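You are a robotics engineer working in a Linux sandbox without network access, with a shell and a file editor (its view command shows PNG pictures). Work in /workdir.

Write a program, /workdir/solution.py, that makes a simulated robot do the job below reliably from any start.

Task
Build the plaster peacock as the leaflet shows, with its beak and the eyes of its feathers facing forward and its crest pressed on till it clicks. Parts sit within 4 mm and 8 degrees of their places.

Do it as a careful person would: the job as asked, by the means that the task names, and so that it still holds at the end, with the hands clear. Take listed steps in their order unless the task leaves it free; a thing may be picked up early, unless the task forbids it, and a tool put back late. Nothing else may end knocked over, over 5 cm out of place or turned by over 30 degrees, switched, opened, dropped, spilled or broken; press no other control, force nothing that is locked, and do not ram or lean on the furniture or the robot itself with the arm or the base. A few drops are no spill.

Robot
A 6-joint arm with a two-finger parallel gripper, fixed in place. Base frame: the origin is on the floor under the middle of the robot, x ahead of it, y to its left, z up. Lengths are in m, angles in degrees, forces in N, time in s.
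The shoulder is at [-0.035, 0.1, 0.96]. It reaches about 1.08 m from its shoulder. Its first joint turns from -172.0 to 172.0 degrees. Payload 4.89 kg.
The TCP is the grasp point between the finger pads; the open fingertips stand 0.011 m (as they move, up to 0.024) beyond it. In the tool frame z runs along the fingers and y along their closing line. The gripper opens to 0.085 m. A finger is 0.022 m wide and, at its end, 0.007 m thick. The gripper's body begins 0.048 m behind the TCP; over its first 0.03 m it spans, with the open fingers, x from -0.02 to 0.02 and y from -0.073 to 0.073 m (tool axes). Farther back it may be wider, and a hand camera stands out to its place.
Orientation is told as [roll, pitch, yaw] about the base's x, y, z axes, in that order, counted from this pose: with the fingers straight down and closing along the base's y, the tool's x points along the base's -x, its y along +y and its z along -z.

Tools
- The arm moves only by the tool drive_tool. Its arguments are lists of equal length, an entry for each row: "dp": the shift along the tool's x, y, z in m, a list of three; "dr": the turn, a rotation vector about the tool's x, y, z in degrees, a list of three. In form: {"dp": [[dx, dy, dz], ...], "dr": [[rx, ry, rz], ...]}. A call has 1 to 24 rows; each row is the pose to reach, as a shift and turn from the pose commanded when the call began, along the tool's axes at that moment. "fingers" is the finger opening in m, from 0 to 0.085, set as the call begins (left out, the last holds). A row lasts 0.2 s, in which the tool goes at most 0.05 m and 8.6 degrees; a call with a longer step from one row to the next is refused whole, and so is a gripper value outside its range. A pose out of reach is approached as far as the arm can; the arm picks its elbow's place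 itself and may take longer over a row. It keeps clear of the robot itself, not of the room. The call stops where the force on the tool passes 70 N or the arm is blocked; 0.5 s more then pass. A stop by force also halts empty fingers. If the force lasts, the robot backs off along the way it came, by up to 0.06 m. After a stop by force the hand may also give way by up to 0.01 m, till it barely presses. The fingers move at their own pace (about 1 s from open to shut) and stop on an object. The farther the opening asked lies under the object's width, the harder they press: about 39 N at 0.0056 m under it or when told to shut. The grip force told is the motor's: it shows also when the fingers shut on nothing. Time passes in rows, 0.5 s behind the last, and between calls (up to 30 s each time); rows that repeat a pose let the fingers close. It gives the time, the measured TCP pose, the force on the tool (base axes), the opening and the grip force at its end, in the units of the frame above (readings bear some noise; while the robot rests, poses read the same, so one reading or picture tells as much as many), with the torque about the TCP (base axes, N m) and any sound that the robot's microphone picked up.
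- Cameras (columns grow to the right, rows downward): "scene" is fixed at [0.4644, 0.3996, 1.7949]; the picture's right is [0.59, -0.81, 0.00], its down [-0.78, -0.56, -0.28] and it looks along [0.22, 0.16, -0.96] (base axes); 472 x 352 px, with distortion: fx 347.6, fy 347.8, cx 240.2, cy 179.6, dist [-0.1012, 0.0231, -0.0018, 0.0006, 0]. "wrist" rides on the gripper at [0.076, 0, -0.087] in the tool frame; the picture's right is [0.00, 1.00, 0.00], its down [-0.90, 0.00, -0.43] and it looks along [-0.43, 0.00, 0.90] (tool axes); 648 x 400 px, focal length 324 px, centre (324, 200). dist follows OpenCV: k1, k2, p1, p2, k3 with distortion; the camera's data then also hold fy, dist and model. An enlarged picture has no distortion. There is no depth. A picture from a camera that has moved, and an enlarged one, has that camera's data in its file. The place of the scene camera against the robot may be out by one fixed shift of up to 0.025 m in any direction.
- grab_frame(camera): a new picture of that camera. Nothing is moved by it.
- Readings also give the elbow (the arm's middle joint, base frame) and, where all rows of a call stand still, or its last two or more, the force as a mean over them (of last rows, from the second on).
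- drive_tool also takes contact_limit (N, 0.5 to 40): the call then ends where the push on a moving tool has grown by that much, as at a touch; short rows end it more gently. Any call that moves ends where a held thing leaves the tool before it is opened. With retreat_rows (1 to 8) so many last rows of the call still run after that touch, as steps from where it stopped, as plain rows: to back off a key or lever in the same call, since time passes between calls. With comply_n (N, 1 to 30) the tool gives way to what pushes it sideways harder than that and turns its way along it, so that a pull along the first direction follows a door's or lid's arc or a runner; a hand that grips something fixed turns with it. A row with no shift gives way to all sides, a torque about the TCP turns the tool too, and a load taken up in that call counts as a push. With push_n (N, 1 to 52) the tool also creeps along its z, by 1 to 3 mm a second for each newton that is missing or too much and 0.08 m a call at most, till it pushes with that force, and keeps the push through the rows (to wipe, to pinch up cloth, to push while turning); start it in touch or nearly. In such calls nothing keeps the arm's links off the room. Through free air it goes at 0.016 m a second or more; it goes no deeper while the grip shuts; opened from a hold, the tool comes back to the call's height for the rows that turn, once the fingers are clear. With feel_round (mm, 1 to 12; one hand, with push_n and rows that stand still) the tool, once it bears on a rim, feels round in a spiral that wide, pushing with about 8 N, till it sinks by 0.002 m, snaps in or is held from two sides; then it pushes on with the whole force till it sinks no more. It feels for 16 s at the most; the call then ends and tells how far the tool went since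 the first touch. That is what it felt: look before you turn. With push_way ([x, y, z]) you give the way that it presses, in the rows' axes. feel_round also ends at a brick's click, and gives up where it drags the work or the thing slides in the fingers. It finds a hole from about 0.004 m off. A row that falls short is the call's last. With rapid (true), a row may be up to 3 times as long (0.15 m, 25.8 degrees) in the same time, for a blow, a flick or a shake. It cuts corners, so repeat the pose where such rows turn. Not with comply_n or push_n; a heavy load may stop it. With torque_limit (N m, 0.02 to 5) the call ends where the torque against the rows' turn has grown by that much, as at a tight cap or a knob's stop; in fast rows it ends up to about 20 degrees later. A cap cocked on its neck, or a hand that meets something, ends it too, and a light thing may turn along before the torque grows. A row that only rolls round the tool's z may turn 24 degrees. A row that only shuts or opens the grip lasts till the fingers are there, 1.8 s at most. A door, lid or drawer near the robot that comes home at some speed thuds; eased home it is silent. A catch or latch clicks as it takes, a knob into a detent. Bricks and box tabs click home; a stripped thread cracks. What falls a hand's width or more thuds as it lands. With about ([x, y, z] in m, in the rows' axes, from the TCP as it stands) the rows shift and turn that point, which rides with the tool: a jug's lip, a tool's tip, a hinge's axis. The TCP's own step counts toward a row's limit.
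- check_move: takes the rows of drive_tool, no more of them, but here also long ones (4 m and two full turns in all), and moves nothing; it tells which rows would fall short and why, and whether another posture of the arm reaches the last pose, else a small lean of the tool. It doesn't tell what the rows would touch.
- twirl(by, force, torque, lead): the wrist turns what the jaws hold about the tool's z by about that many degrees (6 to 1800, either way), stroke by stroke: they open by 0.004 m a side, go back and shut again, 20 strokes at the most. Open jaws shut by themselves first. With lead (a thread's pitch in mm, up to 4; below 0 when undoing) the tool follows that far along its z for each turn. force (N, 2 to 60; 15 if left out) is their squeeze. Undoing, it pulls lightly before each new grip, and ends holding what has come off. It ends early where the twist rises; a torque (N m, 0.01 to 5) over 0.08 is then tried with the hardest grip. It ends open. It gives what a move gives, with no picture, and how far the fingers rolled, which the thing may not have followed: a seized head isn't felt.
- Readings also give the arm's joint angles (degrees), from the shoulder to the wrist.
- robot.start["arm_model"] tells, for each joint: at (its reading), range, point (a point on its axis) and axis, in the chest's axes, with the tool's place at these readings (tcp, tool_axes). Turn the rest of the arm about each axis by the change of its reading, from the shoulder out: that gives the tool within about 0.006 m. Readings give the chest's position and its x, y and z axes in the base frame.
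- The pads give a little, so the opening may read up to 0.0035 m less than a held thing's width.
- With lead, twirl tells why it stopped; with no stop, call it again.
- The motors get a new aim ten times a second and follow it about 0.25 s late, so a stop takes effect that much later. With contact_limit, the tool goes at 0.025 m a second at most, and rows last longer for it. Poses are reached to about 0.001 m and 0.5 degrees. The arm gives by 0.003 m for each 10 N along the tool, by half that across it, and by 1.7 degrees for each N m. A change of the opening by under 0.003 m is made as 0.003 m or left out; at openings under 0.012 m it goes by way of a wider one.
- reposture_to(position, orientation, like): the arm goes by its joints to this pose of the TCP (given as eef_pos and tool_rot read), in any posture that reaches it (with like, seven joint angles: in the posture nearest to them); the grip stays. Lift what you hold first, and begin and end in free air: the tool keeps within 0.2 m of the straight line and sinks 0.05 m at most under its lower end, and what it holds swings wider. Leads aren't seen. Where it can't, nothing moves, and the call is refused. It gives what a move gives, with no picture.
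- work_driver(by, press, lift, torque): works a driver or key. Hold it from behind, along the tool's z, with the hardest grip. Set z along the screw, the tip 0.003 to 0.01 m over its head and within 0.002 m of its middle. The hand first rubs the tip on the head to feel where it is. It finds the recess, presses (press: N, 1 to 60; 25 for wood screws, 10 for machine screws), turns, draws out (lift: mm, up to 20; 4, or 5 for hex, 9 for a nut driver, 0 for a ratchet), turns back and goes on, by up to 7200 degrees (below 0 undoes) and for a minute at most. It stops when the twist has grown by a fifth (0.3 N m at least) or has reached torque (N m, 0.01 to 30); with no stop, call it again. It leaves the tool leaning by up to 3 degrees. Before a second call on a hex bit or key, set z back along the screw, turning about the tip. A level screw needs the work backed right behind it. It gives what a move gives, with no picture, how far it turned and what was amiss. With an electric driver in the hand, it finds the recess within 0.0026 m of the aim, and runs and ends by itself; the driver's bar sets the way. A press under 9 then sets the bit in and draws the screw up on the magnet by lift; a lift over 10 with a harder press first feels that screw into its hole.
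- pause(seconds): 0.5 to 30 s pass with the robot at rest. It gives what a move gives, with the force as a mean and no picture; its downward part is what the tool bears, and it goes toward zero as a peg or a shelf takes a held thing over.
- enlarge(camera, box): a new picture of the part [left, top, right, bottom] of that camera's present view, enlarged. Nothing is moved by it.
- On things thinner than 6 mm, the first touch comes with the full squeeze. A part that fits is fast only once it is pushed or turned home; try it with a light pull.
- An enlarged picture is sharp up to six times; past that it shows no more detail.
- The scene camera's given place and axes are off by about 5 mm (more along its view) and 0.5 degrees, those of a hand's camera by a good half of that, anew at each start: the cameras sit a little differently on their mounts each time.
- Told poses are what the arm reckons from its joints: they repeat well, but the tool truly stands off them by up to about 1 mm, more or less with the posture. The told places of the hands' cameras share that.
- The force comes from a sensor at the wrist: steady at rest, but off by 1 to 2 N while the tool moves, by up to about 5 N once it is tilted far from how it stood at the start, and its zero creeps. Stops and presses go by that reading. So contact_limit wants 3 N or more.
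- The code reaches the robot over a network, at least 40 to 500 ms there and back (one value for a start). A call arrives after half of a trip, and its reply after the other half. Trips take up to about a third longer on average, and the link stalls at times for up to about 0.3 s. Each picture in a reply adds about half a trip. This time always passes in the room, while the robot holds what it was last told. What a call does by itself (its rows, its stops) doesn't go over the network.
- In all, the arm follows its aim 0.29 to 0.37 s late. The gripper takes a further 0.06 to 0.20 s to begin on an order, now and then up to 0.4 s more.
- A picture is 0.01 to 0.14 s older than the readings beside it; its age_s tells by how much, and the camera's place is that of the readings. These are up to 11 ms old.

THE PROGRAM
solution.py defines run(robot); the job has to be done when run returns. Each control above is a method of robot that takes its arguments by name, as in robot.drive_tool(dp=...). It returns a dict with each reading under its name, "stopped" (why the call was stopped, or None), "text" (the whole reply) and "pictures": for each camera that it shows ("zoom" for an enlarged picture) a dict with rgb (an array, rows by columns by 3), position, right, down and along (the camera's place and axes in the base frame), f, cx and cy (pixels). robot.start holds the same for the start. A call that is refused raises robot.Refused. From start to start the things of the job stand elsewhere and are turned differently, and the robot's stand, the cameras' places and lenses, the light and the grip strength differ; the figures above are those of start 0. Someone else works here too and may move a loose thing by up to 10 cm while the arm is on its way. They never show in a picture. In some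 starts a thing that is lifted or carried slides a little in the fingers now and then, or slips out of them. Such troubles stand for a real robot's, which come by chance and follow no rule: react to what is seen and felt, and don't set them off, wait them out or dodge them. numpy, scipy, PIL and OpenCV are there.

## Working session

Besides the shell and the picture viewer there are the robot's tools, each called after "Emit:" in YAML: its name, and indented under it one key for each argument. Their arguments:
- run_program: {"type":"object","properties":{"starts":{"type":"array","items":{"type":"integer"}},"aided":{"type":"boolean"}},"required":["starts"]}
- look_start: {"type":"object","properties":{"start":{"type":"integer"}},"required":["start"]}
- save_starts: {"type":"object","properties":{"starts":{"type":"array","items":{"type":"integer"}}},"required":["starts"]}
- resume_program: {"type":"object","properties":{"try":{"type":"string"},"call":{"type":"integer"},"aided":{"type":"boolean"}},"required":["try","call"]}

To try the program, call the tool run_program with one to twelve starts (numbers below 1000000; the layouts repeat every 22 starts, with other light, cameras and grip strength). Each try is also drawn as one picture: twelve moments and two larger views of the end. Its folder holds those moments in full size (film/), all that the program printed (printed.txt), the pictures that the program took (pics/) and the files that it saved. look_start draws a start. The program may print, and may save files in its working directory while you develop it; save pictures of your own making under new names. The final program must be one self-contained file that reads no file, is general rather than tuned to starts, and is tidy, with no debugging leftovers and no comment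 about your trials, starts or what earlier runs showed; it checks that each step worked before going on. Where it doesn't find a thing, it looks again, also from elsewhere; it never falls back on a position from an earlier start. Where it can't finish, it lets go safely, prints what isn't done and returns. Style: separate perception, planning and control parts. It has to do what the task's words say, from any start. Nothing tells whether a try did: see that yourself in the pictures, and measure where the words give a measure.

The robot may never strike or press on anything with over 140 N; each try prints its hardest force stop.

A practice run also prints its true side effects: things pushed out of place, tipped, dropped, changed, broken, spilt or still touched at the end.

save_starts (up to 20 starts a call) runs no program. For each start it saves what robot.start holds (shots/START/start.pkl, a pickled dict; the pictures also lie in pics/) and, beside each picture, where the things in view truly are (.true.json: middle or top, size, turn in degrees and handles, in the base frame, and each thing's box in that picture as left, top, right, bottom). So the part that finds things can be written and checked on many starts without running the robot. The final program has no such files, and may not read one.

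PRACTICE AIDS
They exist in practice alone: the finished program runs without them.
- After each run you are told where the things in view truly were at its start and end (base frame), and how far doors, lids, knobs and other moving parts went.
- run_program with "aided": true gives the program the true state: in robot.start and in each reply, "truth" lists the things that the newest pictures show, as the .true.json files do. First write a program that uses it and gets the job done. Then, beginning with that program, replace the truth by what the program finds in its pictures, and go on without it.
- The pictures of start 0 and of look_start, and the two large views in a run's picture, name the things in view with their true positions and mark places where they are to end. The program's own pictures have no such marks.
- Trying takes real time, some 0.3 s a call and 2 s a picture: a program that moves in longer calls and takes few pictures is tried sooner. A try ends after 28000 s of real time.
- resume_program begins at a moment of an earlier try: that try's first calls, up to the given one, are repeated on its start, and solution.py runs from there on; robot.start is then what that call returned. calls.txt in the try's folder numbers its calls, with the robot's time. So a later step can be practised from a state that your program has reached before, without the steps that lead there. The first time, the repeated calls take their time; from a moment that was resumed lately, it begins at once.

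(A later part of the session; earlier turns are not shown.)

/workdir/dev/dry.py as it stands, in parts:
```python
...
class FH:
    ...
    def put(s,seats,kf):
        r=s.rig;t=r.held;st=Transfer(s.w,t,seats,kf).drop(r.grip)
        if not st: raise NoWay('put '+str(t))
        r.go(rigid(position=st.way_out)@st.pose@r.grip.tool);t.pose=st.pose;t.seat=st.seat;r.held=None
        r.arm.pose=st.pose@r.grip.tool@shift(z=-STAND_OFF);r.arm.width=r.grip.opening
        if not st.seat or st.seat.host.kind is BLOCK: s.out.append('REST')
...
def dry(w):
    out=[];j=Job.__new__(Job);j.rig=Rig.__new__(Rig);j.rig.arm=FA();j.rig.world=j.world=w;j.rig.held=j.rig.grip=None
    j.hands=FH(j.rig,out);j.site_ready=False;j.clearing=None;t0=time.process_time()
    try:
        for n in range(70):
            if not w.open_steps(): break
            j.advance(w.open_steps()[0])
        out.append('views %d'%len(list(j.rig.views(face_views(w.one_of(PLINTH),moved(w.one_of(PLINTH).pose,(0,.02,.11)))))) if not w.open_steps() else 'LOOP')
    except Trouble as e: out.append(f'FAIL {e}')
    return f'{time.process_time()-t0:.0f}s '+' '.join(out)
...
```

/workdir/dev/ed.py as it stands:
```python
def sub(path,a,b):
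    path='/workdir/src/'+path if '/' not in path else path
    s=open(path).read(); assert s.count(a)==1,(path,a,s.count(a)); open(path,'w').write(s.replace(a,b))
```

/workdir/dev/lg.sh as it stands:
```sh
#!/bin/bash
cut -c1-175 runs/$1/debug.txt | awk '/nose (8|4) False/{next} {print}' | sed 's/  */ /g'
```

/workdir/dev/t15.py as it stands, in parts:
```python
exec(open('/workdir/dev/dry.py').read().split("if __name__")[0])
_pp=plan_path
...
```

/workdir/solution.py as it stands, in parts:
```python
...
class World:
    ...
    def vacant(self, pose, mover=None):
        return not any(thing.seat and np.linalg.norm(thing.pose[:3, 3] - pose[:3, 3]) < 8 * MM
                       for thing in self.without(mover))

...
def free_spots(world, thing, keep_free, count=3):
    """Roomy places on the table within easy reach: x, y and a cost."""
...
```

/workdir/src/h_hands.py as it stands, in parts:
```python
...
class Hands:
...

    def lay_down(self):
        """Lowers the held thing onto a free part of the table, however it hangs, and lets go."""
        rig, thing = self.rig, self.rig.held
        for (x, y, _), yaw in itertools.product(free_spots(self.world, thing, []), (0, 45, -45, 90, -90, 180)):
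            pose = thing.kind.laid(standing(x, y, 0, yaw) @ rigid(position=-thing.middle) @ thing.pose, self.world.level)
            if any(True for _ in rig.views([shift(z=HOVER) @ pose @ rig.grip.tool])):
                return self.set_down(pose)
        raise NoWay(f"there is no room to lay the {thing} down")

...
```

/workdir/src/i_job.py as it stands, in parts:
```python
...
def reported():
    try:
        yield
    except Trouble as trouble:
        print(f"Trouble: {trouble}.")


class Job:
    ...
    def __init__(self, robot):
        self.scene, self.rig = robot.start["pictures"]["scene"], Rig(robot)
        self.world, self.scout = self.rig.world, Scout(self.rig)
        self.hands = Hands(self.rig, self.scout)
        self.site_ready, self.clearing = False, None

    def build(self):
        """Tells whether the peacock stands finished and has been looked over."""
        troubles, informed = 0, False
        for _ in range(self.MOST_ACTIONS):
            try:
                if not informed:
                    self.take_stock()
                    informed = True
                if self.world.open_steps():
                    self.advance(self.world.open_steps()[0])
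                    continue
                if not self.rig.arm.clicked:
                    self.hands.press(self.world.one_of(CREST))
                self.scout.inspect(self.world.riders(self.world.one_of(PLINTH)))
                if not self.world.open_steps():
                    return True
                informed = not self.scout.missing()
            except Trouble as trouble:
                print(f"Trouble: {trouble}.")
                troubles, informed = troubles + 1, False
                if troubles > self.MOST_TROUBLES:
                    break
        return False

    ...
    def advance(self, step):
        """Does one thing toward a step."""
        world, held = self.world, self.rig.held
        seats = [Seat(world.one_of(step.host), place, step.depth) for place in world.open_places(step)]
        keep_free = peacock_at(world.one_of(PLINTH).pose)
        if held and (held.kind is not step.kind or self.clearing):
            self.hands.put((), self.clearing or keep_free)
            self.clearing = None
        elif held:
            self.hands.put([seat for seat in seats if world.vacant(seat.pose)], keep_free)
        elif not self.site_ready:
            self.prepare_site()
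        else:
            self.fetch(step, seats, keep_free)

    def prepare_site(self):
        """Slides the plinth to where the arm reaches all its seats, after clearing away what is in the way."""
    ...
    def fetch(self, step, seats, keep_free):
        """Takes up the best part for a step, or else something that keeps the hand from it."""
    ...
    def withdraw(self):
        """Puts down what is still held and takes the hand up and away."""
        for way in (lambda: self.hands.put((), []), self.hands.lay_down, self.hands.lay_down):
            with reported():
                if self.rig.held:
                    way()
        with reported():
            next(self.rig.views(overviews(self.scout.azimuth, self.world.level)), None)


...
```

```bash
cd /workdir && python - <<'EOF'
exec(open('/workdir/dev/ed.py').read())
sub('i_job.py','''        self.site_ready, self.clearing = False, None
''','''        self.site_ready, self.clearing, self.fumbles = False, None, 0
''')
sub('i_job.py','''                troubles, informed = troubles + 1, False
''','''                troubles, informed = troubles + 1, False
                self.fumbles += bool(self.rig.held)
''')
sub('i_job.py','''        if held and (held.kind is not step.kind or self.clearing):
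            self.hands.put((), self.clearing or keep_free)
            self.clearing = None
        elif held:
            self.hands.put([seat for seat in seats if world.vacant(seat.pose)], keep_free)
        elif not self.site_ready:
            self.prepare_site()
        else:
            self.fetch(step, seats, keep_free)
''','''        if not held:
            self.clearing, self.fumbles = None, 0
            if self.site_ready:
                self.fetch(step, seats, keep_free)
            else:
                self.prepare_site()
        elif self.fumbles > 2:
            self.hands.lay_down(keep_free)
        elif self.clearing or self.fumbles == 2 or held.kind is not step.kind:
            self.hands.put((), self.clearing or keep_free)
        else:
            self.hands.put([seat for seat in seats if world.vacant(seat.pose)], keep_free)
''')
sub('i_job.py','''        for way in (lambda: self.hands.put((), []), self.hands.lay_down, self.hands.lay_down):
            with reported():
                if self.rig.held:
                    way()
''','''        for way in (functools.partial(self.hands.put, ()), self.hands.lay_down, self.hands.lay_down):
            with reported():
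                if self.rig.held:
                    way([])
''')
sub('h_hands.py','def lay_down(self):','def lay_down(self, keep_free):')
sub('h_hands.py','free_spots(self.world, thing, [])','free_spots(self.world, thing, keep_free)')
sub('/workdir/dev/dry.py','j.clearing=None;','j.clearing=None;j.fumbles=0;')
EOF
python dev/mk.py dev/debug.py && python -m pyflakes solution.py 2>/dev/null | head
```

```text
(no output)
```

Emit:
run_program:
  starts: [134,146,150,139]
  aided: true

```text
start 134: the program ran to its end; ended at 910 s after 438 calls; force stops 0; side effects: none; picture: runs/032_start134/film.png
truly, at the start (base frame, m): peacock plinth middle [0.545, 0.68, 0.788], turned -55.0 degrees; peacock body middle [0.291, 0.667, 0.761], turned -163.0 degrees; peacock neck middle [0.629, 0.406, 0.784], turned -179.0 degrees; green tail feather middle [0.361, 0.855, 0.81], turned -66.0 degrees; yellow tail feather middle [0.75, 0.45, 0.81], turned -71.0 degrees; pink tail feather middle [0.312, 0.964, 0.81], turned -66.0 degrees; purple tail feather middle [0.77, 0.393, 0.81], turned -71.0 degrees; pink tail feather middle [0.731, 0.506, 0.81], turned -71.0 degrees; yellow tail feather middle [0.386, 0.8, 0.81], turned -66.0 degrees; green tail feather middle [0.337, 0.909, 0.81], turned -66.0 degrees; peacock crest middle [0.449, 0.543, 0.749], turned -47.0 degrees
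truly, at the end (base frame, m): peacock plinth middle [0.541, 0.667, 0.788], turned -36.0 degrees; peacock body middle [0.534, 0.658, 0.784], turned -36.0 degrees; peacock neck middle [0.524, 0.644, 0.832], turned -36.0 degrees; green tail feather middle [0.496, 0.752, 0.821], turned -36.0 degrees; yellow tail feather middle [0.618, 0.662, 0.848], turned -36.0 degrees; pink tail feather middle [0.537, 0.721, 0.866], turned -36.0 degrees; purple tail feather middle [0.566, 0.7, 0.872], turned -36.0 degrees; pink tail feather middle [0.595, 0.679, 0.866], turned -36.0 degrees; yellow tail feather middle [0.514, 0.739, 0.848], turned -36.0 degrees; green tail feather middle [0.635, 0.649, 0.821], turned -36.0 degrees; peacock crest middle [0.528, 0.649, 0.879], turned 68.0 degrees
Trouble: the plinth is not where it was.
The peacock is built.

start 146: the program ran to its end; ended at 981 s after 524 calls; force stops 0; side effects: none; picture: runs/032_start146/film.png
truly, at the start (base frame, m): peacock plinth middle [0.531, 0.759, 0.788], turned -43.0 degrees; peacock body middle [0.39, 0.695, 0.761], turned 78.0 degrees; peacock neck middle [0.718, 0.476, 0.784], turned -110.0 degrees; green tail feather middle [0.292, 0.847, 0.81], turned -30.0 degrees; yellow tail feather middle [0.78, 0.547, 0.81], turned -49.0 degrees; pink tail feather middle [0.188, 0.907, 0.81], turned -30.0 degrees; purple tail feather middle [0.82, 0.502, 0.81], turned -49.0 degrees; pink tail feather middle [0.74, 0.592, 0.81], turned -49.0 degrees; yellow tail feather middle [0.344, 0.818, 0.81], turned -30.0 degrees; green tail feather middle [0.24, 0.877, 0.81], turned -30.0 degrees; peacock crest middle [0.652, 0.683, 0.749], turned -8.0 degrees
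truly, at the end (base frame, m): peacock plinth middle [0.546, 0.626, 0.788], turned -44.0 degrees; peacock body middle [0.538, 0.618, 0.784], turned -45.0 degrees; peacock neck middle [0.525, 0.606, 0.832], turned -45.0 degrees; green tail feather middle [0.512, 0.716, 0.821], turned -44.0 degrees; yellow tail feather middle [0.528, 0.702, 0.848], turned -44.0 degrees; pink tail feather middle [0.549, 0.681, 0.866], turned -44.0 degrees; purple tail feather middle [0.575, 0.657, 0.872], turned -43.0 degrees; pink tail feather middle [0.601, 0.632, 0.866], turned -44.0 degrees; yellow tail feather middle [0.621, 0.611, 0.848], turned -44.0 degrees; green tail feather middle [0.637, 0.597, 0.821], turned -44.0 degrees; peacock crest middle [0.53, 0.61, 0.879], turned 171.0 degrees
The peacock is built.

start 150: the program ran to its end; ended at 1258 s after 541 calls; force stops 0; side effects: none; picture: runs/032_start150/film.png
truly, at the start (base frame, m): peacock plinth middle [0.564, 0.685, 0.788], turned -44.0 degrees; peacock body middle [0.378, 0.625, 0.761], turned 76.0 degrees; peacock neck middle [0.497, 0.538, 0.784], turned -110.0 degrees; green tail feather middle [0.332, 0.794, 0.81], turned -44.0 degrees; yellow tail feather middle [0.802, 0.537, 0.81], turned -14.0 degrees; pink tail feather middle [0.246, 0.878, 0.81], turned -44.0 degrees; purple tail feather middle [0.86, 0.522, 0.81], turned -14.0 degrees; pink tail feather middle [0.743, 0.552, 0.81], turned -14.0 degrees; yellow tail feather middle [0.375, 0.752, 0.81], turned -44.0 degrees; green tail feather middle [0.289, 0.836, 0.81], turned -44.0 degrees; peacock crest middle [0.588, 0.416, 0.749], turned -18.0 degrees; drying block middle [0.31, 0.815, 0.755], turned -44.0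 degrees
truly, at the end (base frame, m): peacock plinth middle [0.491, 0.641, 0.788], turned 175.0 degrees; peacock body middle [0.492, 0.652, 0.784], turned 175.0 degrees; peacock neck middle [0.494, 0.67, 0.832], turned 176.0 degrees; green tail feather middle [0.401, 0.606, 0.821], turned 175.0 degrees; yellow tail feather middle [0.552, 0.593, 0.848], turned 175.0 degrees; pink tail feather middle [0.523, 0.596, 0.866], turned 175.0 degrees; purple tail feather middle [0.487, 0.597, 0.872], turned 175.0 degrees; pink tail feather middle [0.452, 0.602, 0.866], turned 175.0 degrees; yellow tail feather middle [0.423, 0.605, 0.848], turned 175.0 degrees; green tail feather middle [0.574, 0.592, 0.821], turned 175.0 degrees; peacock crest middle [0.494, 0.664, 0.879], turned -142.0 degrees
The neck has been moved.
The peacock is built.

start 139: the program ran to its end; ended at 1127 s after 484 calls; force stops 0; side effects: none; picture: runs/032_start139/film.png
truly, at the start (base frame, m): peacock plinth middle [0.635, 0.64, 0.788], turned -45.0 degrees; peacock body middle [0.502, 0.576, 0.761], turned 36.0 degrees; peacock neck middle [0.582, 0.797, 0.784], turned 75.0 degrees; green tail feather middle [0.42, 0.812, 0.81], turned -45.0 degrees; yellow tail feather middle [0.787, 0.405, 0.81], turned -39.0 degrees; pink tail feather middle [0.336, 0.897, 0.81], turned -45.0 degrees; purple tail feather middle [0.834, 0.368, 0.81], turned -39.0 degrees; pink tail feather middle [0.74, 0.443, 0.81], turned -39.0 degrees; yellow tail feather middle [0.462, 0.769, 0.81], turned -45.0 degrees; green tail feather middle [0.378, 0.855, 0.81], turned -45.0 degrees; peacock crest middle [0.6, 0.499, 0.749], turned -144.0 degrees
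truly, at the end (base frame, m): peacock plinth middle [0.515, 0.61, 0.788], turned -25.0 degrees; peacock body middle [0.51, 0.599, 0.784], turned -26.0 degrees; peacock neck middle [0.503, 0.584, 0.832], turned -26.0 degrees; green tail feather middle [0.454, 0.684, 0.821], turned -25.0 degrees; yellow tail feather middle [0.473, 0.675, 0.848], turned -25.0 degrees; pink tail feather middle [0.5, 0.663, 0.866], turned -25.0 degrees; purple tail feather middle [0.532, 0.648, 0.872], turned -24.0 degrees; pink tail feather middle [0.565, 0.633, 0.866], turned -25.0 degrees; yellow tail feather middle [0.591, 0.621, 0.848], turned -25.0 degrees; green tail feather middle [0.611, 0.612, 0.821], turned -25.0 degrees; peacock crest middle [0.505, 0.59, 0.879], turned 145.0 degrees
Trouble: there is no way to take the neck.
The peacock is built.
```

```bash
cd /workdir && cat > dev/brief.py <<'EOF'
# one-screen digest of debug runs
import sys,glob,re,numpy as np
for d in sum((sorted(glob.glob(f'/workdir/runs/{a}*')) for a in sys.argv[1:]),[]):
    print('==',d[14:]);seq=[];L=[re.sub(' +',' ',l.strip()) for l in open(d+'/debug.txt')]
    for l in L:
        m=re.search(r'(on_table|fit_held|fit_seated|in_block) (.*?) ([\d.]+)/(\d+) \[',l)
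        if 'TAKE' in l: seq.append(' '+l.split()[3][:2])
        elif 'SLIDE' in l: seq.append(' SLIDE')
        elif m:
            tr=re.search(r'TRUE \[(.*?)\] tilt (\d+)/([\d.]+)',l)
            far=tr and m[1]!='fit_seated' and (np.linalg.norm(np.array(tr[1].split(),float))>3.5)
            if float(m[3])<.6 and 'leaflet' not in l or far: print('  ',l[:150])
        elif 'nose 5 ' in l and 'off' in l:
            o=np.array(re.search(r'off \[(.*?)\]',l)[1].split(),float)
            seq.append('.' if o[2]<4.5 else '!')
        elif any(w in l for w in('TROUBLE','SHORT','touched','SAYS','missing','review')) and 'nose press' not in l and 'nose set_down' not in l: print('  ',l[:150])
        elif 'close_on' in l and int(l.split()[-1])<14: print('  ',l[:150])
    print('  ',''.join(seq),'|',L[-1])
EOF
python dev/brief.py 032
```

```text
== 032_start134
   9 c5 SHORT sweep 10 [ 1.5 -0.7 -1.9 -0.4 -0.1 -0. ] [ 53.2 -9.1 94.4 103.2 91. 4.4]
   73 c35 missing [] blocks 2 corr [ 0.5 0.8 -6.7 -0.4 -0. 0.2]
   94 c39 #[22] on_table plinth 0.05/206 [-2.3 0.7 -0.2 -0. -0.1 0.5] TRUE [-18.4 46.7 0.3] tilt 0/0.1
   94 c39 TROUBLE the plinth is not where it was
   104 c44 #[23, 24] on_table plinth 0.12/445 [-22.4 17.4 -0.1 -0.2 -0.1 -1.1] TRUE [ 0.6 29.7 0.3] tilt 0/0.2
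   159 c72 missing [] blocks 2 corr [ 0.5 0.8 -6.7 -0.4 -0. 0.2]
   264 c111 SHORT line 8 [ 1.9 0. 2.6 -0.4 0.1 0.2] [ 62.5 71. 18.5 84.5 120.4 -79.6]
   336 c137 SHORT line 8 [1.5 0.4 2.8 0. 0. 0. ] [ 66.4 55. 49.5 119.7 102.6 39.6]
   342 c140 review green feather [ 0.7 -0.1 0.2 0.1 -0.2 0. ] TRUE [-0.4 0.5 -0.1] tilt 0/0.2
   423 c167 review green feather [ 0.5 0.3 0.1 -0. 0. -1.6] TRUE [-0.4 -0.2 0. ] tilt 0/0.1
   493 c190 SHORT line 8 [ 2.1 0.2 2.6 0. -0.1 -0.1] [31. 66.3 22.2 80.1 70.6 66.2]
   575 c219 SHORT line 8 [ 0.1 -0.2 3.7 0.1 0.4 0.1] [30.4 68. 17.3 72.3 62.3 63.7]
   662 c249 SHORT line 8 [-0.2 -0.2 3.5 -0.2 0.5 -0.1] [ 58. 65. 21.5 84.9 110.8 -85.5]
   740 c276 SHORT line 8 [ 0.4 -0.8 3.6 0. 0. 0. ] [35.7 62.3 23.7 79.1 70.8 71.2]
   866 c321 SHORT sweep 16 [-1.7 -0.8 1.7 -0.1 0.1 0.3] [ 48. 53.2 21.4 75.2 100.5 -95.3]
   907 c332 SHORT line 8 [-0.2 0.1 3.2 0. 0. 0. ] [ 48.8 58.9 29.1 88.8 100.5 -94.9]
   1004 c364 SHORT line 8 [ 1. -0.9 3.1 0. 0. 0. ] [ 43. 42. 86.3 149.2 85.8 -10.2]
   1205 c431 SAYS ['heard: snap']
    SLIDE SLIDE gr. gr. gr. gr. ye. ye. pi. pi. pu. bo!. ne. cr. | 1224 c438 END
== 032_start139
   82 c37 missing [] blocks 2 corr [-1.1 2. -2. -0.1 0.3 0.1]
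   152 c61 SHORT sweep 13 [-1.3 -1.8 1.3 0.2 0.1 0.2] [39.1 62.9 26.6 89.3 89.9 84. ]
   271 c102 SHORT line 8 [0.3 0.3 3.3 0. 0. 0. ] [ 65.9 50.9 63.2 113.6 129.8 -88.9]
   351 c129 SHORT line 8 [-0.3 0.4 3.6 0. 0. 0. ] [24.1 48.9 55.7 99.8 80.9 62.3]
   362 c133 review green feather [-0.2 -0.2 0.1 0. -0.1 0.9] TRUE [-0. 0.3 -0.5] tilt 0/0.1
   507 c180 #[65] fit_held yellow feather 0.85/79 [ 1.3 -0. -0. -0. -0.7 0.1] TRUE [-1.2 0.4 -5.2] tilt 40/41.0
   512 c182 #[66] fit_held yellow feather 0.82/79 [-0.2 -0.1 0. -0. 0.1 -0.1] TRUE [-1.5 0.8 -5.2] tilt 39/39.9
   627 c215 SHORT line 8 [ 0.9 -0.5 3.1 0. 0. 0. ] [30.1 64.2 23.3 68.5 65.7 50.6]
   668 c231 #[79] fit_held pink feather 0.79/82 [-3.4 -0.5 -0.1 -0.2 1.8 0.7] TRUE [ 2.3 0.3 -8.4] tilt 1/1.6
   683 c235 #[81] fit_held pink feather 0.84/81 [ 0.1 0.1 0. 0. -0. -0. ] TRUE [ 1.8 -0. -8.4] tilt 19/19.9
   689 c237 #[82] fit_held pink feather 0.78/81 [-0.1 0.1 -0. 0. 0. -0.1] TRUE [ 1.8 0.2 -8.2] tilt 19/19.9
   733 c247 SHORT line 8 [-0.7 -0.5 3.8 0.4 0.6 0.1] [34.9 53.8 37.7 80.8 72.9 58.1]
   1112 c358 SHORT line 8 [ 0.2 0.5 2.7 -0. 0.4 0. ] [ 37.9 35.3 99.4 154.6 78.3 -23.9]
   1140 c368 TROUBLE there is no way to take the neck
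   1157 c375 #[124, 125] on_table plinth 0.58/279 [-0.2 0. -0.2 -0.1 -0.1 -0.2] TRUE [-0.1 0.5 -0.3] tilt 0/0.1
   1184 c388 missing [] blocks 2 corr [-1.1 2. -2. -0.1 0.3 0.1]
   1380 c476 SAYS ['heard: snap']
    bo SLIDE gr. gr. gr. ye! ye. pi!. pi. pu! bo bo. ne ne ne. cr. | 1398 c484 END
== 032_start146
   63 c33 missing [] blocks 2 corr [ 7.4 -2.6 -3. 0.4 0.3 0.3]
   159 c67 #[29] fit_held crest 0.54/135 [-0.2 0.3 0.1 -0. 0.1 0. ] TRUE [-1.1 -0.8 0.6] tilt 16/0.2
   296 c125 SHORT line 8 [ 0. 0.3 3.1 0.1 0.7 -0. ] [66.1 62.2 28.8 90.9 90.3 3.9]
   302 c128 review green feather [-0.6 -0.8 -0.1 -2.8 0.2 1.3] TRUE [ 0.5 0.3 -0.5] tilt 3/2.7
   405 c170 #[58] fit_held yellow feather 0.76/51 [ 0.6 -0.2 0. -0.1 -0.3 1.1] TRUE [ 0.7 -0.2 -5.3] tilt 2/0.7
   425 c177 #[61] fit_held yellow feather 0.84/45 [ 1.9 -0.1 0. -0.5 -1.3 1.3] TRUE [ 2.5 -0.2 -10.1] tilt 37/39.1
   429 c179 #[62] fit_held yellow feather 0.85/46 [ 0.1 -0. -0. -0. -0.1 0.1] TRUE [ 2.1 0.1 -10. ] tilt 38/39.7
   461 c189 SHORT line 8 [ 0.1 -0.4 3.7 0. 0. 0. ] [22.9 58.3 39.6 77.4 50.5 60.9]
   518 c211 #[70] fit_held yellow feather 0.81/69 [ 0.2 0.1 0. -0.1 -0.1 0.2] TRUE [-0.6 -0.1 -4.4] tilt 2/0.1
   523 c213 #[71] fit_held yellow feather 0.81/72 [-4.6 0.3 -0.2 0.1 2.4 0.1] TRUE [ 1.8 0.4 -3.8] tilt 2/2.3
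   531 c217 #[72] fit_held yellow feather 0.77/70 [-3.6 0.4 -0. 0.2 1.8 0.2] TRUE [ 3.6 -0.9 0.2] tilt 4/1.9
   560 c226 SHORT line 8 [ 0.7 -0.2 3.8 0. 0. 0. ] [ 63.2 59.7 35.7 95.9 81.7 -87.1]
   567 c229 review yellow feather [ 0.9 -0.6 0.1 0. -0.2 0.5] TRUE [ 0.2 0.3 -0.6] tilt 0/0.2
   721 c284 SHORT line 8 [1.2 0.6 3.5 0. 0. 0. ] [ 45.8 52.3 39.9 92.2 90.3 -90.5]
   764 c302 SHORT sweep 21 [-0.3 0.4 -2.7 -0.2 0.4 0. ] [62.4 61.3 12.6 75.5 78.7 94.2]
   799 c316 review pink feather [-1.2 -0.8 0.3 -0. 0.3 -0.9] TRUE [ 1.1 1.1 -0.8] tilt 0/0.3
   840 c335 #[106] fit_held pink feather 0.93/59 [ 1.6 0. 0.1 -0.1 -0.9 -0. ] TRUE [ 1.8 0.7 -3.7] tilt 19/19.4
   845 c337 #[107] fit_held pink feather 0.93/59 [ 0. 0.1 -0. -0. -0. 0.1] TRUE [ 1.5 -0.1 -3.3] tilt 20/19.7
   937 c372 SHORT line 8 [ 1.6 0. 2.8 0.3 0.5 -0.2] [ 27.3 51.1 59.6 129.8 85.8 -13.4]
   943 c375 review purple feather [-0.4 -0. -0.1 4.1 0.3 -0.3] TRUE [ 0.7 0.6 -0.3] tilt 4/4.2
   1000 c395 #[127] fit_held purple feather 0.69/48 [ 7.2 0.3 0.1 0.3 -3.8 0.2] TRUE [-2.1 0.5 -7.2] tilt 4/3.6
   1005 c397 #[128] fit_held purple feather 0.77/48 [ 0.1 -0.1 -0. 0.1 -0.1 0.8] TRUE [-2. 0.9 -7.1] tilt 1/0.4
   1124 c437 SHORT line 8 [0.9 0.3 2.9 0.1 0.1 0. ] [ 44. 39.8 89.3 148.1 93.8 12.8]
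   1299 c516 SAYS ['heard: snap']
    SLIDE cr gr. gr. gr. ye!. ye!!. ye. pi. pi. pi. pu. pu!. bo. ne. cr. | 1315 c524 END
== 032_start150
   67 c34 missing [] blocks 2 corr [-0.4 -0.3 2.2 -0.1 0.4 0. ]
   282 c103 SHORT line 8 [-0.3 0.2 2.9 0. 0. 0. ] [ 69.8 38.9 99.9 156.5 138.2 -113.5]
   387 c135 SHORT line 8 [0.3 0.2 3. 0. 0. 0. ] [ 33. 54.3 46. 100.9 90.3 -132.4]
   399 c139 review green feather [-0.4 0.2 0.1 -0.1 -0. 0.2] TRUE [ 0.4 0.2 -0.4] tilt 0/0.1
   652 c216 SHORT sweep 20 [ 2.2 -0.3 -2. -0.5 -0.2 -0. ] [ 63.7 43.3 68.3 131. 96. 17.3]
   685 c228 SHORT line 8 [ 0.7 0.1 2.8 0. 0.5 -0. ] [ 64.3 43.7 73.4 135.6 96.5 18.1]
   696 c233 review yellow feather [-0.4 -0.6 -0.2 -0.2 0.2 1.8] TRUE [ 0.2 0.6 -0.5] tilt 0/0.2
   785 c260 SHORT line 8 [-0.5 0.1 3.8 0. 0. 0. ] [ 32.5 63.7 23. 62.5 72.3 -146. ]
   1009 c326 SHORT line 8 [-0.3 0.2 3.5 0. 0. 0. ] [ 38.7 43.3 56.9 93.1 83.1 -136.8]
   1112 c359 SHORT line 8 [ 1.4 -0.4 3. -0.5 0. 0.3] [ 60. 54.4 53.9 116.3 61.3 -73.4]
   1121 c363 review purple feather [ 0. -1. 0.3 0. -0.3 -0.2] TRUE [ 0.1 0.8 -0.5] tilt 0/0.2
   1196 c392 #[108, 109] on_table plinth 0.52/151 [ 0.4 -0.1 -0.5 -0.3 -0. 0.1] TRUE [-0.3 0.2 0.2] tilt 0/0.3
   1255 c418 SHORT line 8 [ 0.5 -0.2 3.4 0. 0. 0. ] [ 50.9 64.1 32.6 79.7 100.8 147.7]
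   1422 c494 SHORT line 8 [-0.2 -0.2 3.5 0. 0. 0. ] [ 47.2 45.7 58.8 104.2 90.2 142. ]
   1499 c523 SHORT line 8 [ 0. -0.6 4.8 0. 0. 0. ] [47.5 44.5 55.6 99.8 91. 81.6]
   1518 c534 SAYS ['heard: snap']
    bo SLIDE gr. gr. gr. ye. ye. ye. pi. pi. pu. pu. bo. ne ne ne. cr. | 1537 c541 END
```

```bash
cd /workdir && sed -i "s/elif any(w in l for w in('TROUBLE','SHORT',/elif any(w in l for w in('TROUBLE','SHORT sweep',/" dev/brief.py; for r in 150 139; do dev/lg.sh 032_start$r | awk '/TAKE neck/{f=1} /TAKE crest/{f=0} f' | grep -v "fit_seated\|SHORT"; done
```

```text
1266 c423 TAKE neck 1 [495.8 536.3 784.5]
1276 c427 #[119] on_table neck 0.95/140 [-1.3 0.2 0.4 -0.1 -0.2 0.7] TRUE [-0.6 0.2 -0.9] tilt 0/0.2
1288 c432 close_on neck cost 1.12 tool [ 3. 2.5 56. -9.8 18.4 55.4] w 19.2/20.1 sq 22
1296 c434 #[120] fit_held neck 0.70/107 [-0.2 0.7 0.7 -0.2 0.2 -0.2] TRUE [-0.4 0.1 -1.2] tilt 0/0.4
1296 c434 PUT neck 1
1314 c438 #[122] fit_held neck 0.82/118 [-0.2 -0.4 0. -0.5 0.3 -0. ] TRUE [-0.5 -0.5 -1.6] tilt 0/0.9
1320 c440 nose set_down 3 touched; short by [-2.5 0.1 -8.7 0.2 0.2 -0. ] F [-0.5 -0.1 -0.5]
1323 c442 TAKE neck 1 [706. 404. 784.5]
1332 c448 #124 recognise neck 0.93 at [719.8 367.2 748.9] yaw 21 up -0.03
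1340 c454 #[126] on_table neck 0.96/154 [ 0.4 0.4 0.4 0. -0.2 0.1] TRUE [-0.1 -0.1 -1.1] tilt 91/91.3
1348 c459 close_on neck cost 1.47 tool [-14.8 1.8 44.6 -43.8 4.2 163.6] w 22.4/22.6 sq 21
1351 c461 #[127] fit_held neck 0.95/105 [ 0.7 -0.1 1.1 -0.3 -1.3 0.4] TRUE [ 0.9 0.2 -1.5] tilt 91/89.8
1351 c461 PUT neck 1
1363 c466 #[129] fit_held neck 0.87/106 [ 0.1 -0. -0.1 -0. -0. 0. ] TRUE [ 1.2 0.2 -1.7] tilt 2/0.2
1367 c468 nose set_down 3 touched; short by [-4.6 0.3 -8. -0.2 0. -0. ] F [-0.7 0.4 -1.2]
1371 c470 TAKE neck 1 [718. 360. 784.5]
1377 c475 #[131] on_table neck 0.94/128 [ 0.2 0. 0.2 -0.3 0. 0.4] TRUE [-0.3 -0.1 -0.7] tilt 0/0.3
1385 c480 close_on neck cost 0.00 tool [ 0. -1. 78. -0. 0. -90.] w 17.6/17.4 sq 19
1388 c482 #[132] fit_held neck 0.93/135 [-0.2 -0.5 1.2 0.1 0.2 0.2] TRUE [-0.4 -0.1 -1. ] tilt 0/0.1
1388 c482 PUT neck 1
1401 c487 #[134] fit_held neck 0.86/114 [-0.3 0. -0. 0.1 0.2 -0. ] TRUE [ 0.4 0.5 -1.6] tilt 1/1.6
1408 c489 #[135] fit_held neck 0.80/100 [ 0.2 0.1 0.1 0.1 -0.2 0. ] TRUE [ 0.4 0.1 -1.3] tilt 0/0.5
1417 c491 nose 5 True off [-0.3 -0.3 0.4 0.1 -0.1 -0.1] F [ 1. 0.2 -0.1] sq 20
1419 c492 nose 7 False off [-0.4 -0.5 0.4 0. -0.1 -0.1] F [1.4 1.3 5.4] sq 19
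1429 c499 #[136, 137] on_table plinth 0.61/183 [ 0. -0.6 -0.2 -0.1 0.1 0.3] TRUE [ 0.1 0.3 -0.1] tilt 0/0.2
1123 c363 TAKE neck 1 [582.8 797.1 784.7]
1138 c368 #[123] on_table neck 0.92/132 [-0.4 1.3 0.3 0.2 0.2 -6.7] TRUE [ 0.7 -0.3 -1. ] tilt 0/0.2
1140 c368 TROUBLE there is no way to take the neck
1140 c368 STOCK
1157 c375 #[124, 125] on_table plinth 0.58/279 [-0.2 0. -0.2 -0.1 -0.1 -0.2] TRUE [-0.1 0.5 -0.3] tilt 0/0.1
1166 c379 #[126, 127] on_table plinth 0.86/324 [ 0.2 0. -0.3 -0.1 -0.1 0.1] TRUE [-0.2 0.4 -0.2] tilt 0/0.1
1184 c388 #[128, 132, 133] on_table block 0.99/210 [-0.5 -2.6 -0.1 -0. 0. 0.3] 
1184 c388 #[128, 132, 133] on_table block 0.99/365 [ 0. -0.3 0.1 -0. -0. 0. ] 
1184 c388 missing [] blocks 2 corr [-1.1 2. -2. -0.1 0.3 0.1]
1185 c388 TAKE neck 1 [581.7 797.2 784.8]
1196 c393 #[135] on_table neck 0.92/130 [ 0.9 0.1 0.3 0.1 0.1 -14.1] TRUE [ 0.5 -0.3 -1. ] tilt 0/0.2
1206 c398 #[137] on_table neck 0.94/108 [ 0.1 -1.2 0.2 -0.3 0. -0.3] TRUE [ 0.5 0.6 -0.9] tilt 0/0.3
1211 c402 close_on neck cost 1.13 tool [ -4.9 6. 49.1 -4.9 -9.2 -55.9] w 20.2/20.8 sq 16
1216 c404 #[138] fit_held neck 0.93/115 [-1.2 -0.8 1.6 -1.4 2.3 4.2] TRUE [-0.1 1. -2.5] tilt 2/2.4
1216 c404 PUT neck 1
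1231 c410 #[142] fit_held neck 0.94/115 [-0. 0.1 0.1 0.1 0. 0.2] TRUE [-0.2 0.9 -2.4] tilt 0/0.2
1236 c412 nose set_down 3 touched; short by [ 1.6 -0.5 -11. -0.4 0.2 0. ] F [0.3 0.6 0.7]
1240 c414 TAKE neck 1 [338. 736. 784.7]
1249 c420 #[146] on_table neck 0.91/127 [-0.3 0.8 0.1 -0.1 -0.1 1.9] TRUE [-0.8 0.2 -0.8] tilt 0/0.2
1255 c424 close_on neck cost 0.00 tool [ 0. -1. 78. -0. 0. -90.] w 17.6/17.4 sq 18
1260 c426 #[147] fit_held neck 0.92/133 [ 0.5 0.3 1. 0.4 -0.3 0.2] TRUE [-0.2 0.7 -1.4] tilt 0/0.2
1260 c426 PUT neck 1
1275 c431 #[149] fit_held neck 0.83/109 [ 0.3 -0.2 0.1 -0.1 -0.2 0. ] TRUE [-0.5 0.2 -1.1] tilt 1/1.3
1285 c433 #[150] fit_held neck 0.82/94 [-0.3 0.2 0.1 0.2 0.2 0.1] TRUE [-0. 0.7 -1.6] tilt 1/0.9
1296 c435 nose 5 True off [ 0.1 -0.4 3.5 -0.2 -0.2 0.1] F [0.4 0.7 0.7] sq 18
1299 c436 nose 7 True off [ 0.2 -0.4 3.5 -0.2 -0.2 0.1] F [0.7 0.6 0.7] sq 18
1310 c443 #[151, 152] on_table plinth 0.94/266 [ 0.1 0.2 -0.5 -0.3 -0. 0.4] TRUE [-0.3 0.1 0. ] tilt 0/0.3
```

```bash
cd /workdir; ls; wc -l src/*.py; ls tries 2>/dev/null | tail -8; nproc
```

```text
data
dev
holds
m0.png
m1.png
mont.py
pics
runs
s_body.png
s_crest.png
s_feather.png
s_neck.png
s_plinth.png
shots
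solution.py
src
start0
sv
   177 src/a_geometry.py
   239 src/b_kit.py
   252 src/c1_fit.py
    79 src/c2_world.py
   284 src/c3_find.py
   204 src/d1_motion.py
   394 src/d2_grips.py
    82 src/e_control.py
    59 src/f_rig.py
   183 src/g_scout.py
   181 src/h_hands.py
   134 src/i_job.py
  2268 total
2
```

```bash
cd /workdir; cat src/i_job.py
```

```text
# ============================================================================
# The job: the leaflet's steps
# ============================================================================

@contextlib.contextmanager
def reported():
    try:
        yield
    except Trouble as trouble:
        print(f"Trouble: {trouble}.")


class Job:
    """Does what the state of the build calls for next; after any trouble it looks at everything anew."""

    MOST_ACTIONS, MOST_TROUBLES = 90, 14

    def __init__(self, robot):
        self.scene, self.rig = robot.start["pictures"]["scene"], Rig(robot)
        self.world, self.scout = self.rig.world, Scout(self.rig)
        self.hands = Hands(self.rig, self.scout)
        self.site_ready, self.clearing, self.fumbles = False, None, 0

    def build(self):
        """Tells whether the peacock stands finished and has been looked over."""
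        troubles, informed = 0, False
        for _ in range(self.MOST_ACTIONS):
            try:
                if not informed:
                    self.take_stock()
                    informed = True
                if self.world.open_steps():
                    self.advance(self.world.open_steps()[0])
                    continue
                if not self.rig.arm.clicked:
                    self.hands.press(self.world.one_of(CREST))
                self.scout.inspect(self.world.riders(self.world.one_of(PLINTH)))
                if not self.world.open_steps():
                    return True
                informed = not self.scout.missing()
            except Trouble as trouble:
                print(f"Trouble: {trouble}.")
                troubles, informed = troubles + 1, False
                self.fumbles += bool(self.rig.held)
                if troubles > self.MOST_TROUBLES:
                    break
        return False

    def take_stock(self):
        plinth = self.world.one_of(PLINTH)
        if plinth:
            self.scout.locate_plinth()
            if self.world.riders(plinth):
                self.scout.inspect(self.world.riders(plinth))
        else:
            self.scout.first_look(self.scene)
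        self.scout.survey()
        self.site_ready = False

    def advance(self, step):
        """Does one thing toward a step."""
        world, held = self.world, self.rig.held
        seats = [Seat(world.one_of(step.host), place, step.depth) for place in world.open_places(step)]
        keep_free = peacock_at(world.one_of(PLINTH).pose)
        if not held:
            self.clearing, self.fumbles = None, 0
            if self.site_ready:
                self.fetch(step, seats, keep_free)
            else:
                self.prepare_site()
        elif self.fumbles > 2:
            self.hands.lay_down(keep_free)
        elif self.clearing or self.fumbles == 2 or held.kind is not step.kind:
            self.hands.put((), self.clearing or keep_free)
        else:
            self.hands.put([seat for seat in seats if world.vacant(seat.pose)], keep_free)

    def prepare_site(self):
        """Slides the plinth to where the arm reaches all its seats, after clearing away what is in the way."""
        slide = plan_slide(self.world)
        stranded = not slide and stranded_parts(self.world)
        if stranded:
            self.clear_away(stranded, peacock_at(self.world.one_of(PLINTH).pose))
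        elif not slide:
            self.site_ready = True
        elif slide.blockers:
            self.clear_away(slide.blockers, [Thing(PLINTH, pose) for pose in slide.poses] + peacock_at(slide.poses[-1]))
        else:
            self.hands.slide_plinth(slide.grip, slide.poses)

    def clear_away(self, blockers, keep_free):
        movable = [thing for thing in blockers if Transfer(self.world, thing, (), keep_free).pick()]
        self.hands.take((movable or blockers)[0], (), keep_free)
        self.clearing = keep_free

    def fetch(self, step, seats, keep_free):
        """Takes up the best part for a step, or else something that keeps the hand from it."""
        world, spares = self.world, self.world.spares(step)
        if not spares:
            raise Trouble(f"no {Thing(step.kind, None)} is to be seen")
        for thing in spares:
            if world.riders(thing):
                return self.clear_away(world.riders(thing)[-1:], keep_free)
        choices = []
        for thing in spares:
            vacant = [seat for seat in seats if world.vacant(seat.pose, thing)]
            pick = Transfer(world, thing, vacant, keep_free).pick(self.hands.failed_grips)
            choices += [((-pick.detours, pick.merit), thing, vacant)] if pick else []
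        if choices:
            _, thing, vacant = max(choices, key=lambda choice: choice[0])
            return self.hands.take(thing, vacant, keep_free)
        blockers = blockers_of(world, spares[0], seats, keep_free)
        if not blockers:
            raise NoWay(f"there is no way to bring the {spares[0]} to its place")
        return self.clear_away(blockers, keep_free + spares)

    def withdraw(self):
        """Puts down what is still held and takes the hand up and away."""
        for way in (functools.partial(self.hands.put, ()), self.hands.lay_down, self.hands.lay_down):
            with reported():
                if self.rig.held:
                    way([])
        with reported():
            next(self.rig.views(overviews(self.scout.azimuth, self.world.level)), None)


def run(robot):
    job = Job(robot)
    done = job.build()
    job.withdraw()
    left = [str(Thing(step.kind, None)) for step in job.world.open_steps()]
    print("The peacock is built." if done else f"Not done: {', '.join(left) or 'the last check'}.")
```

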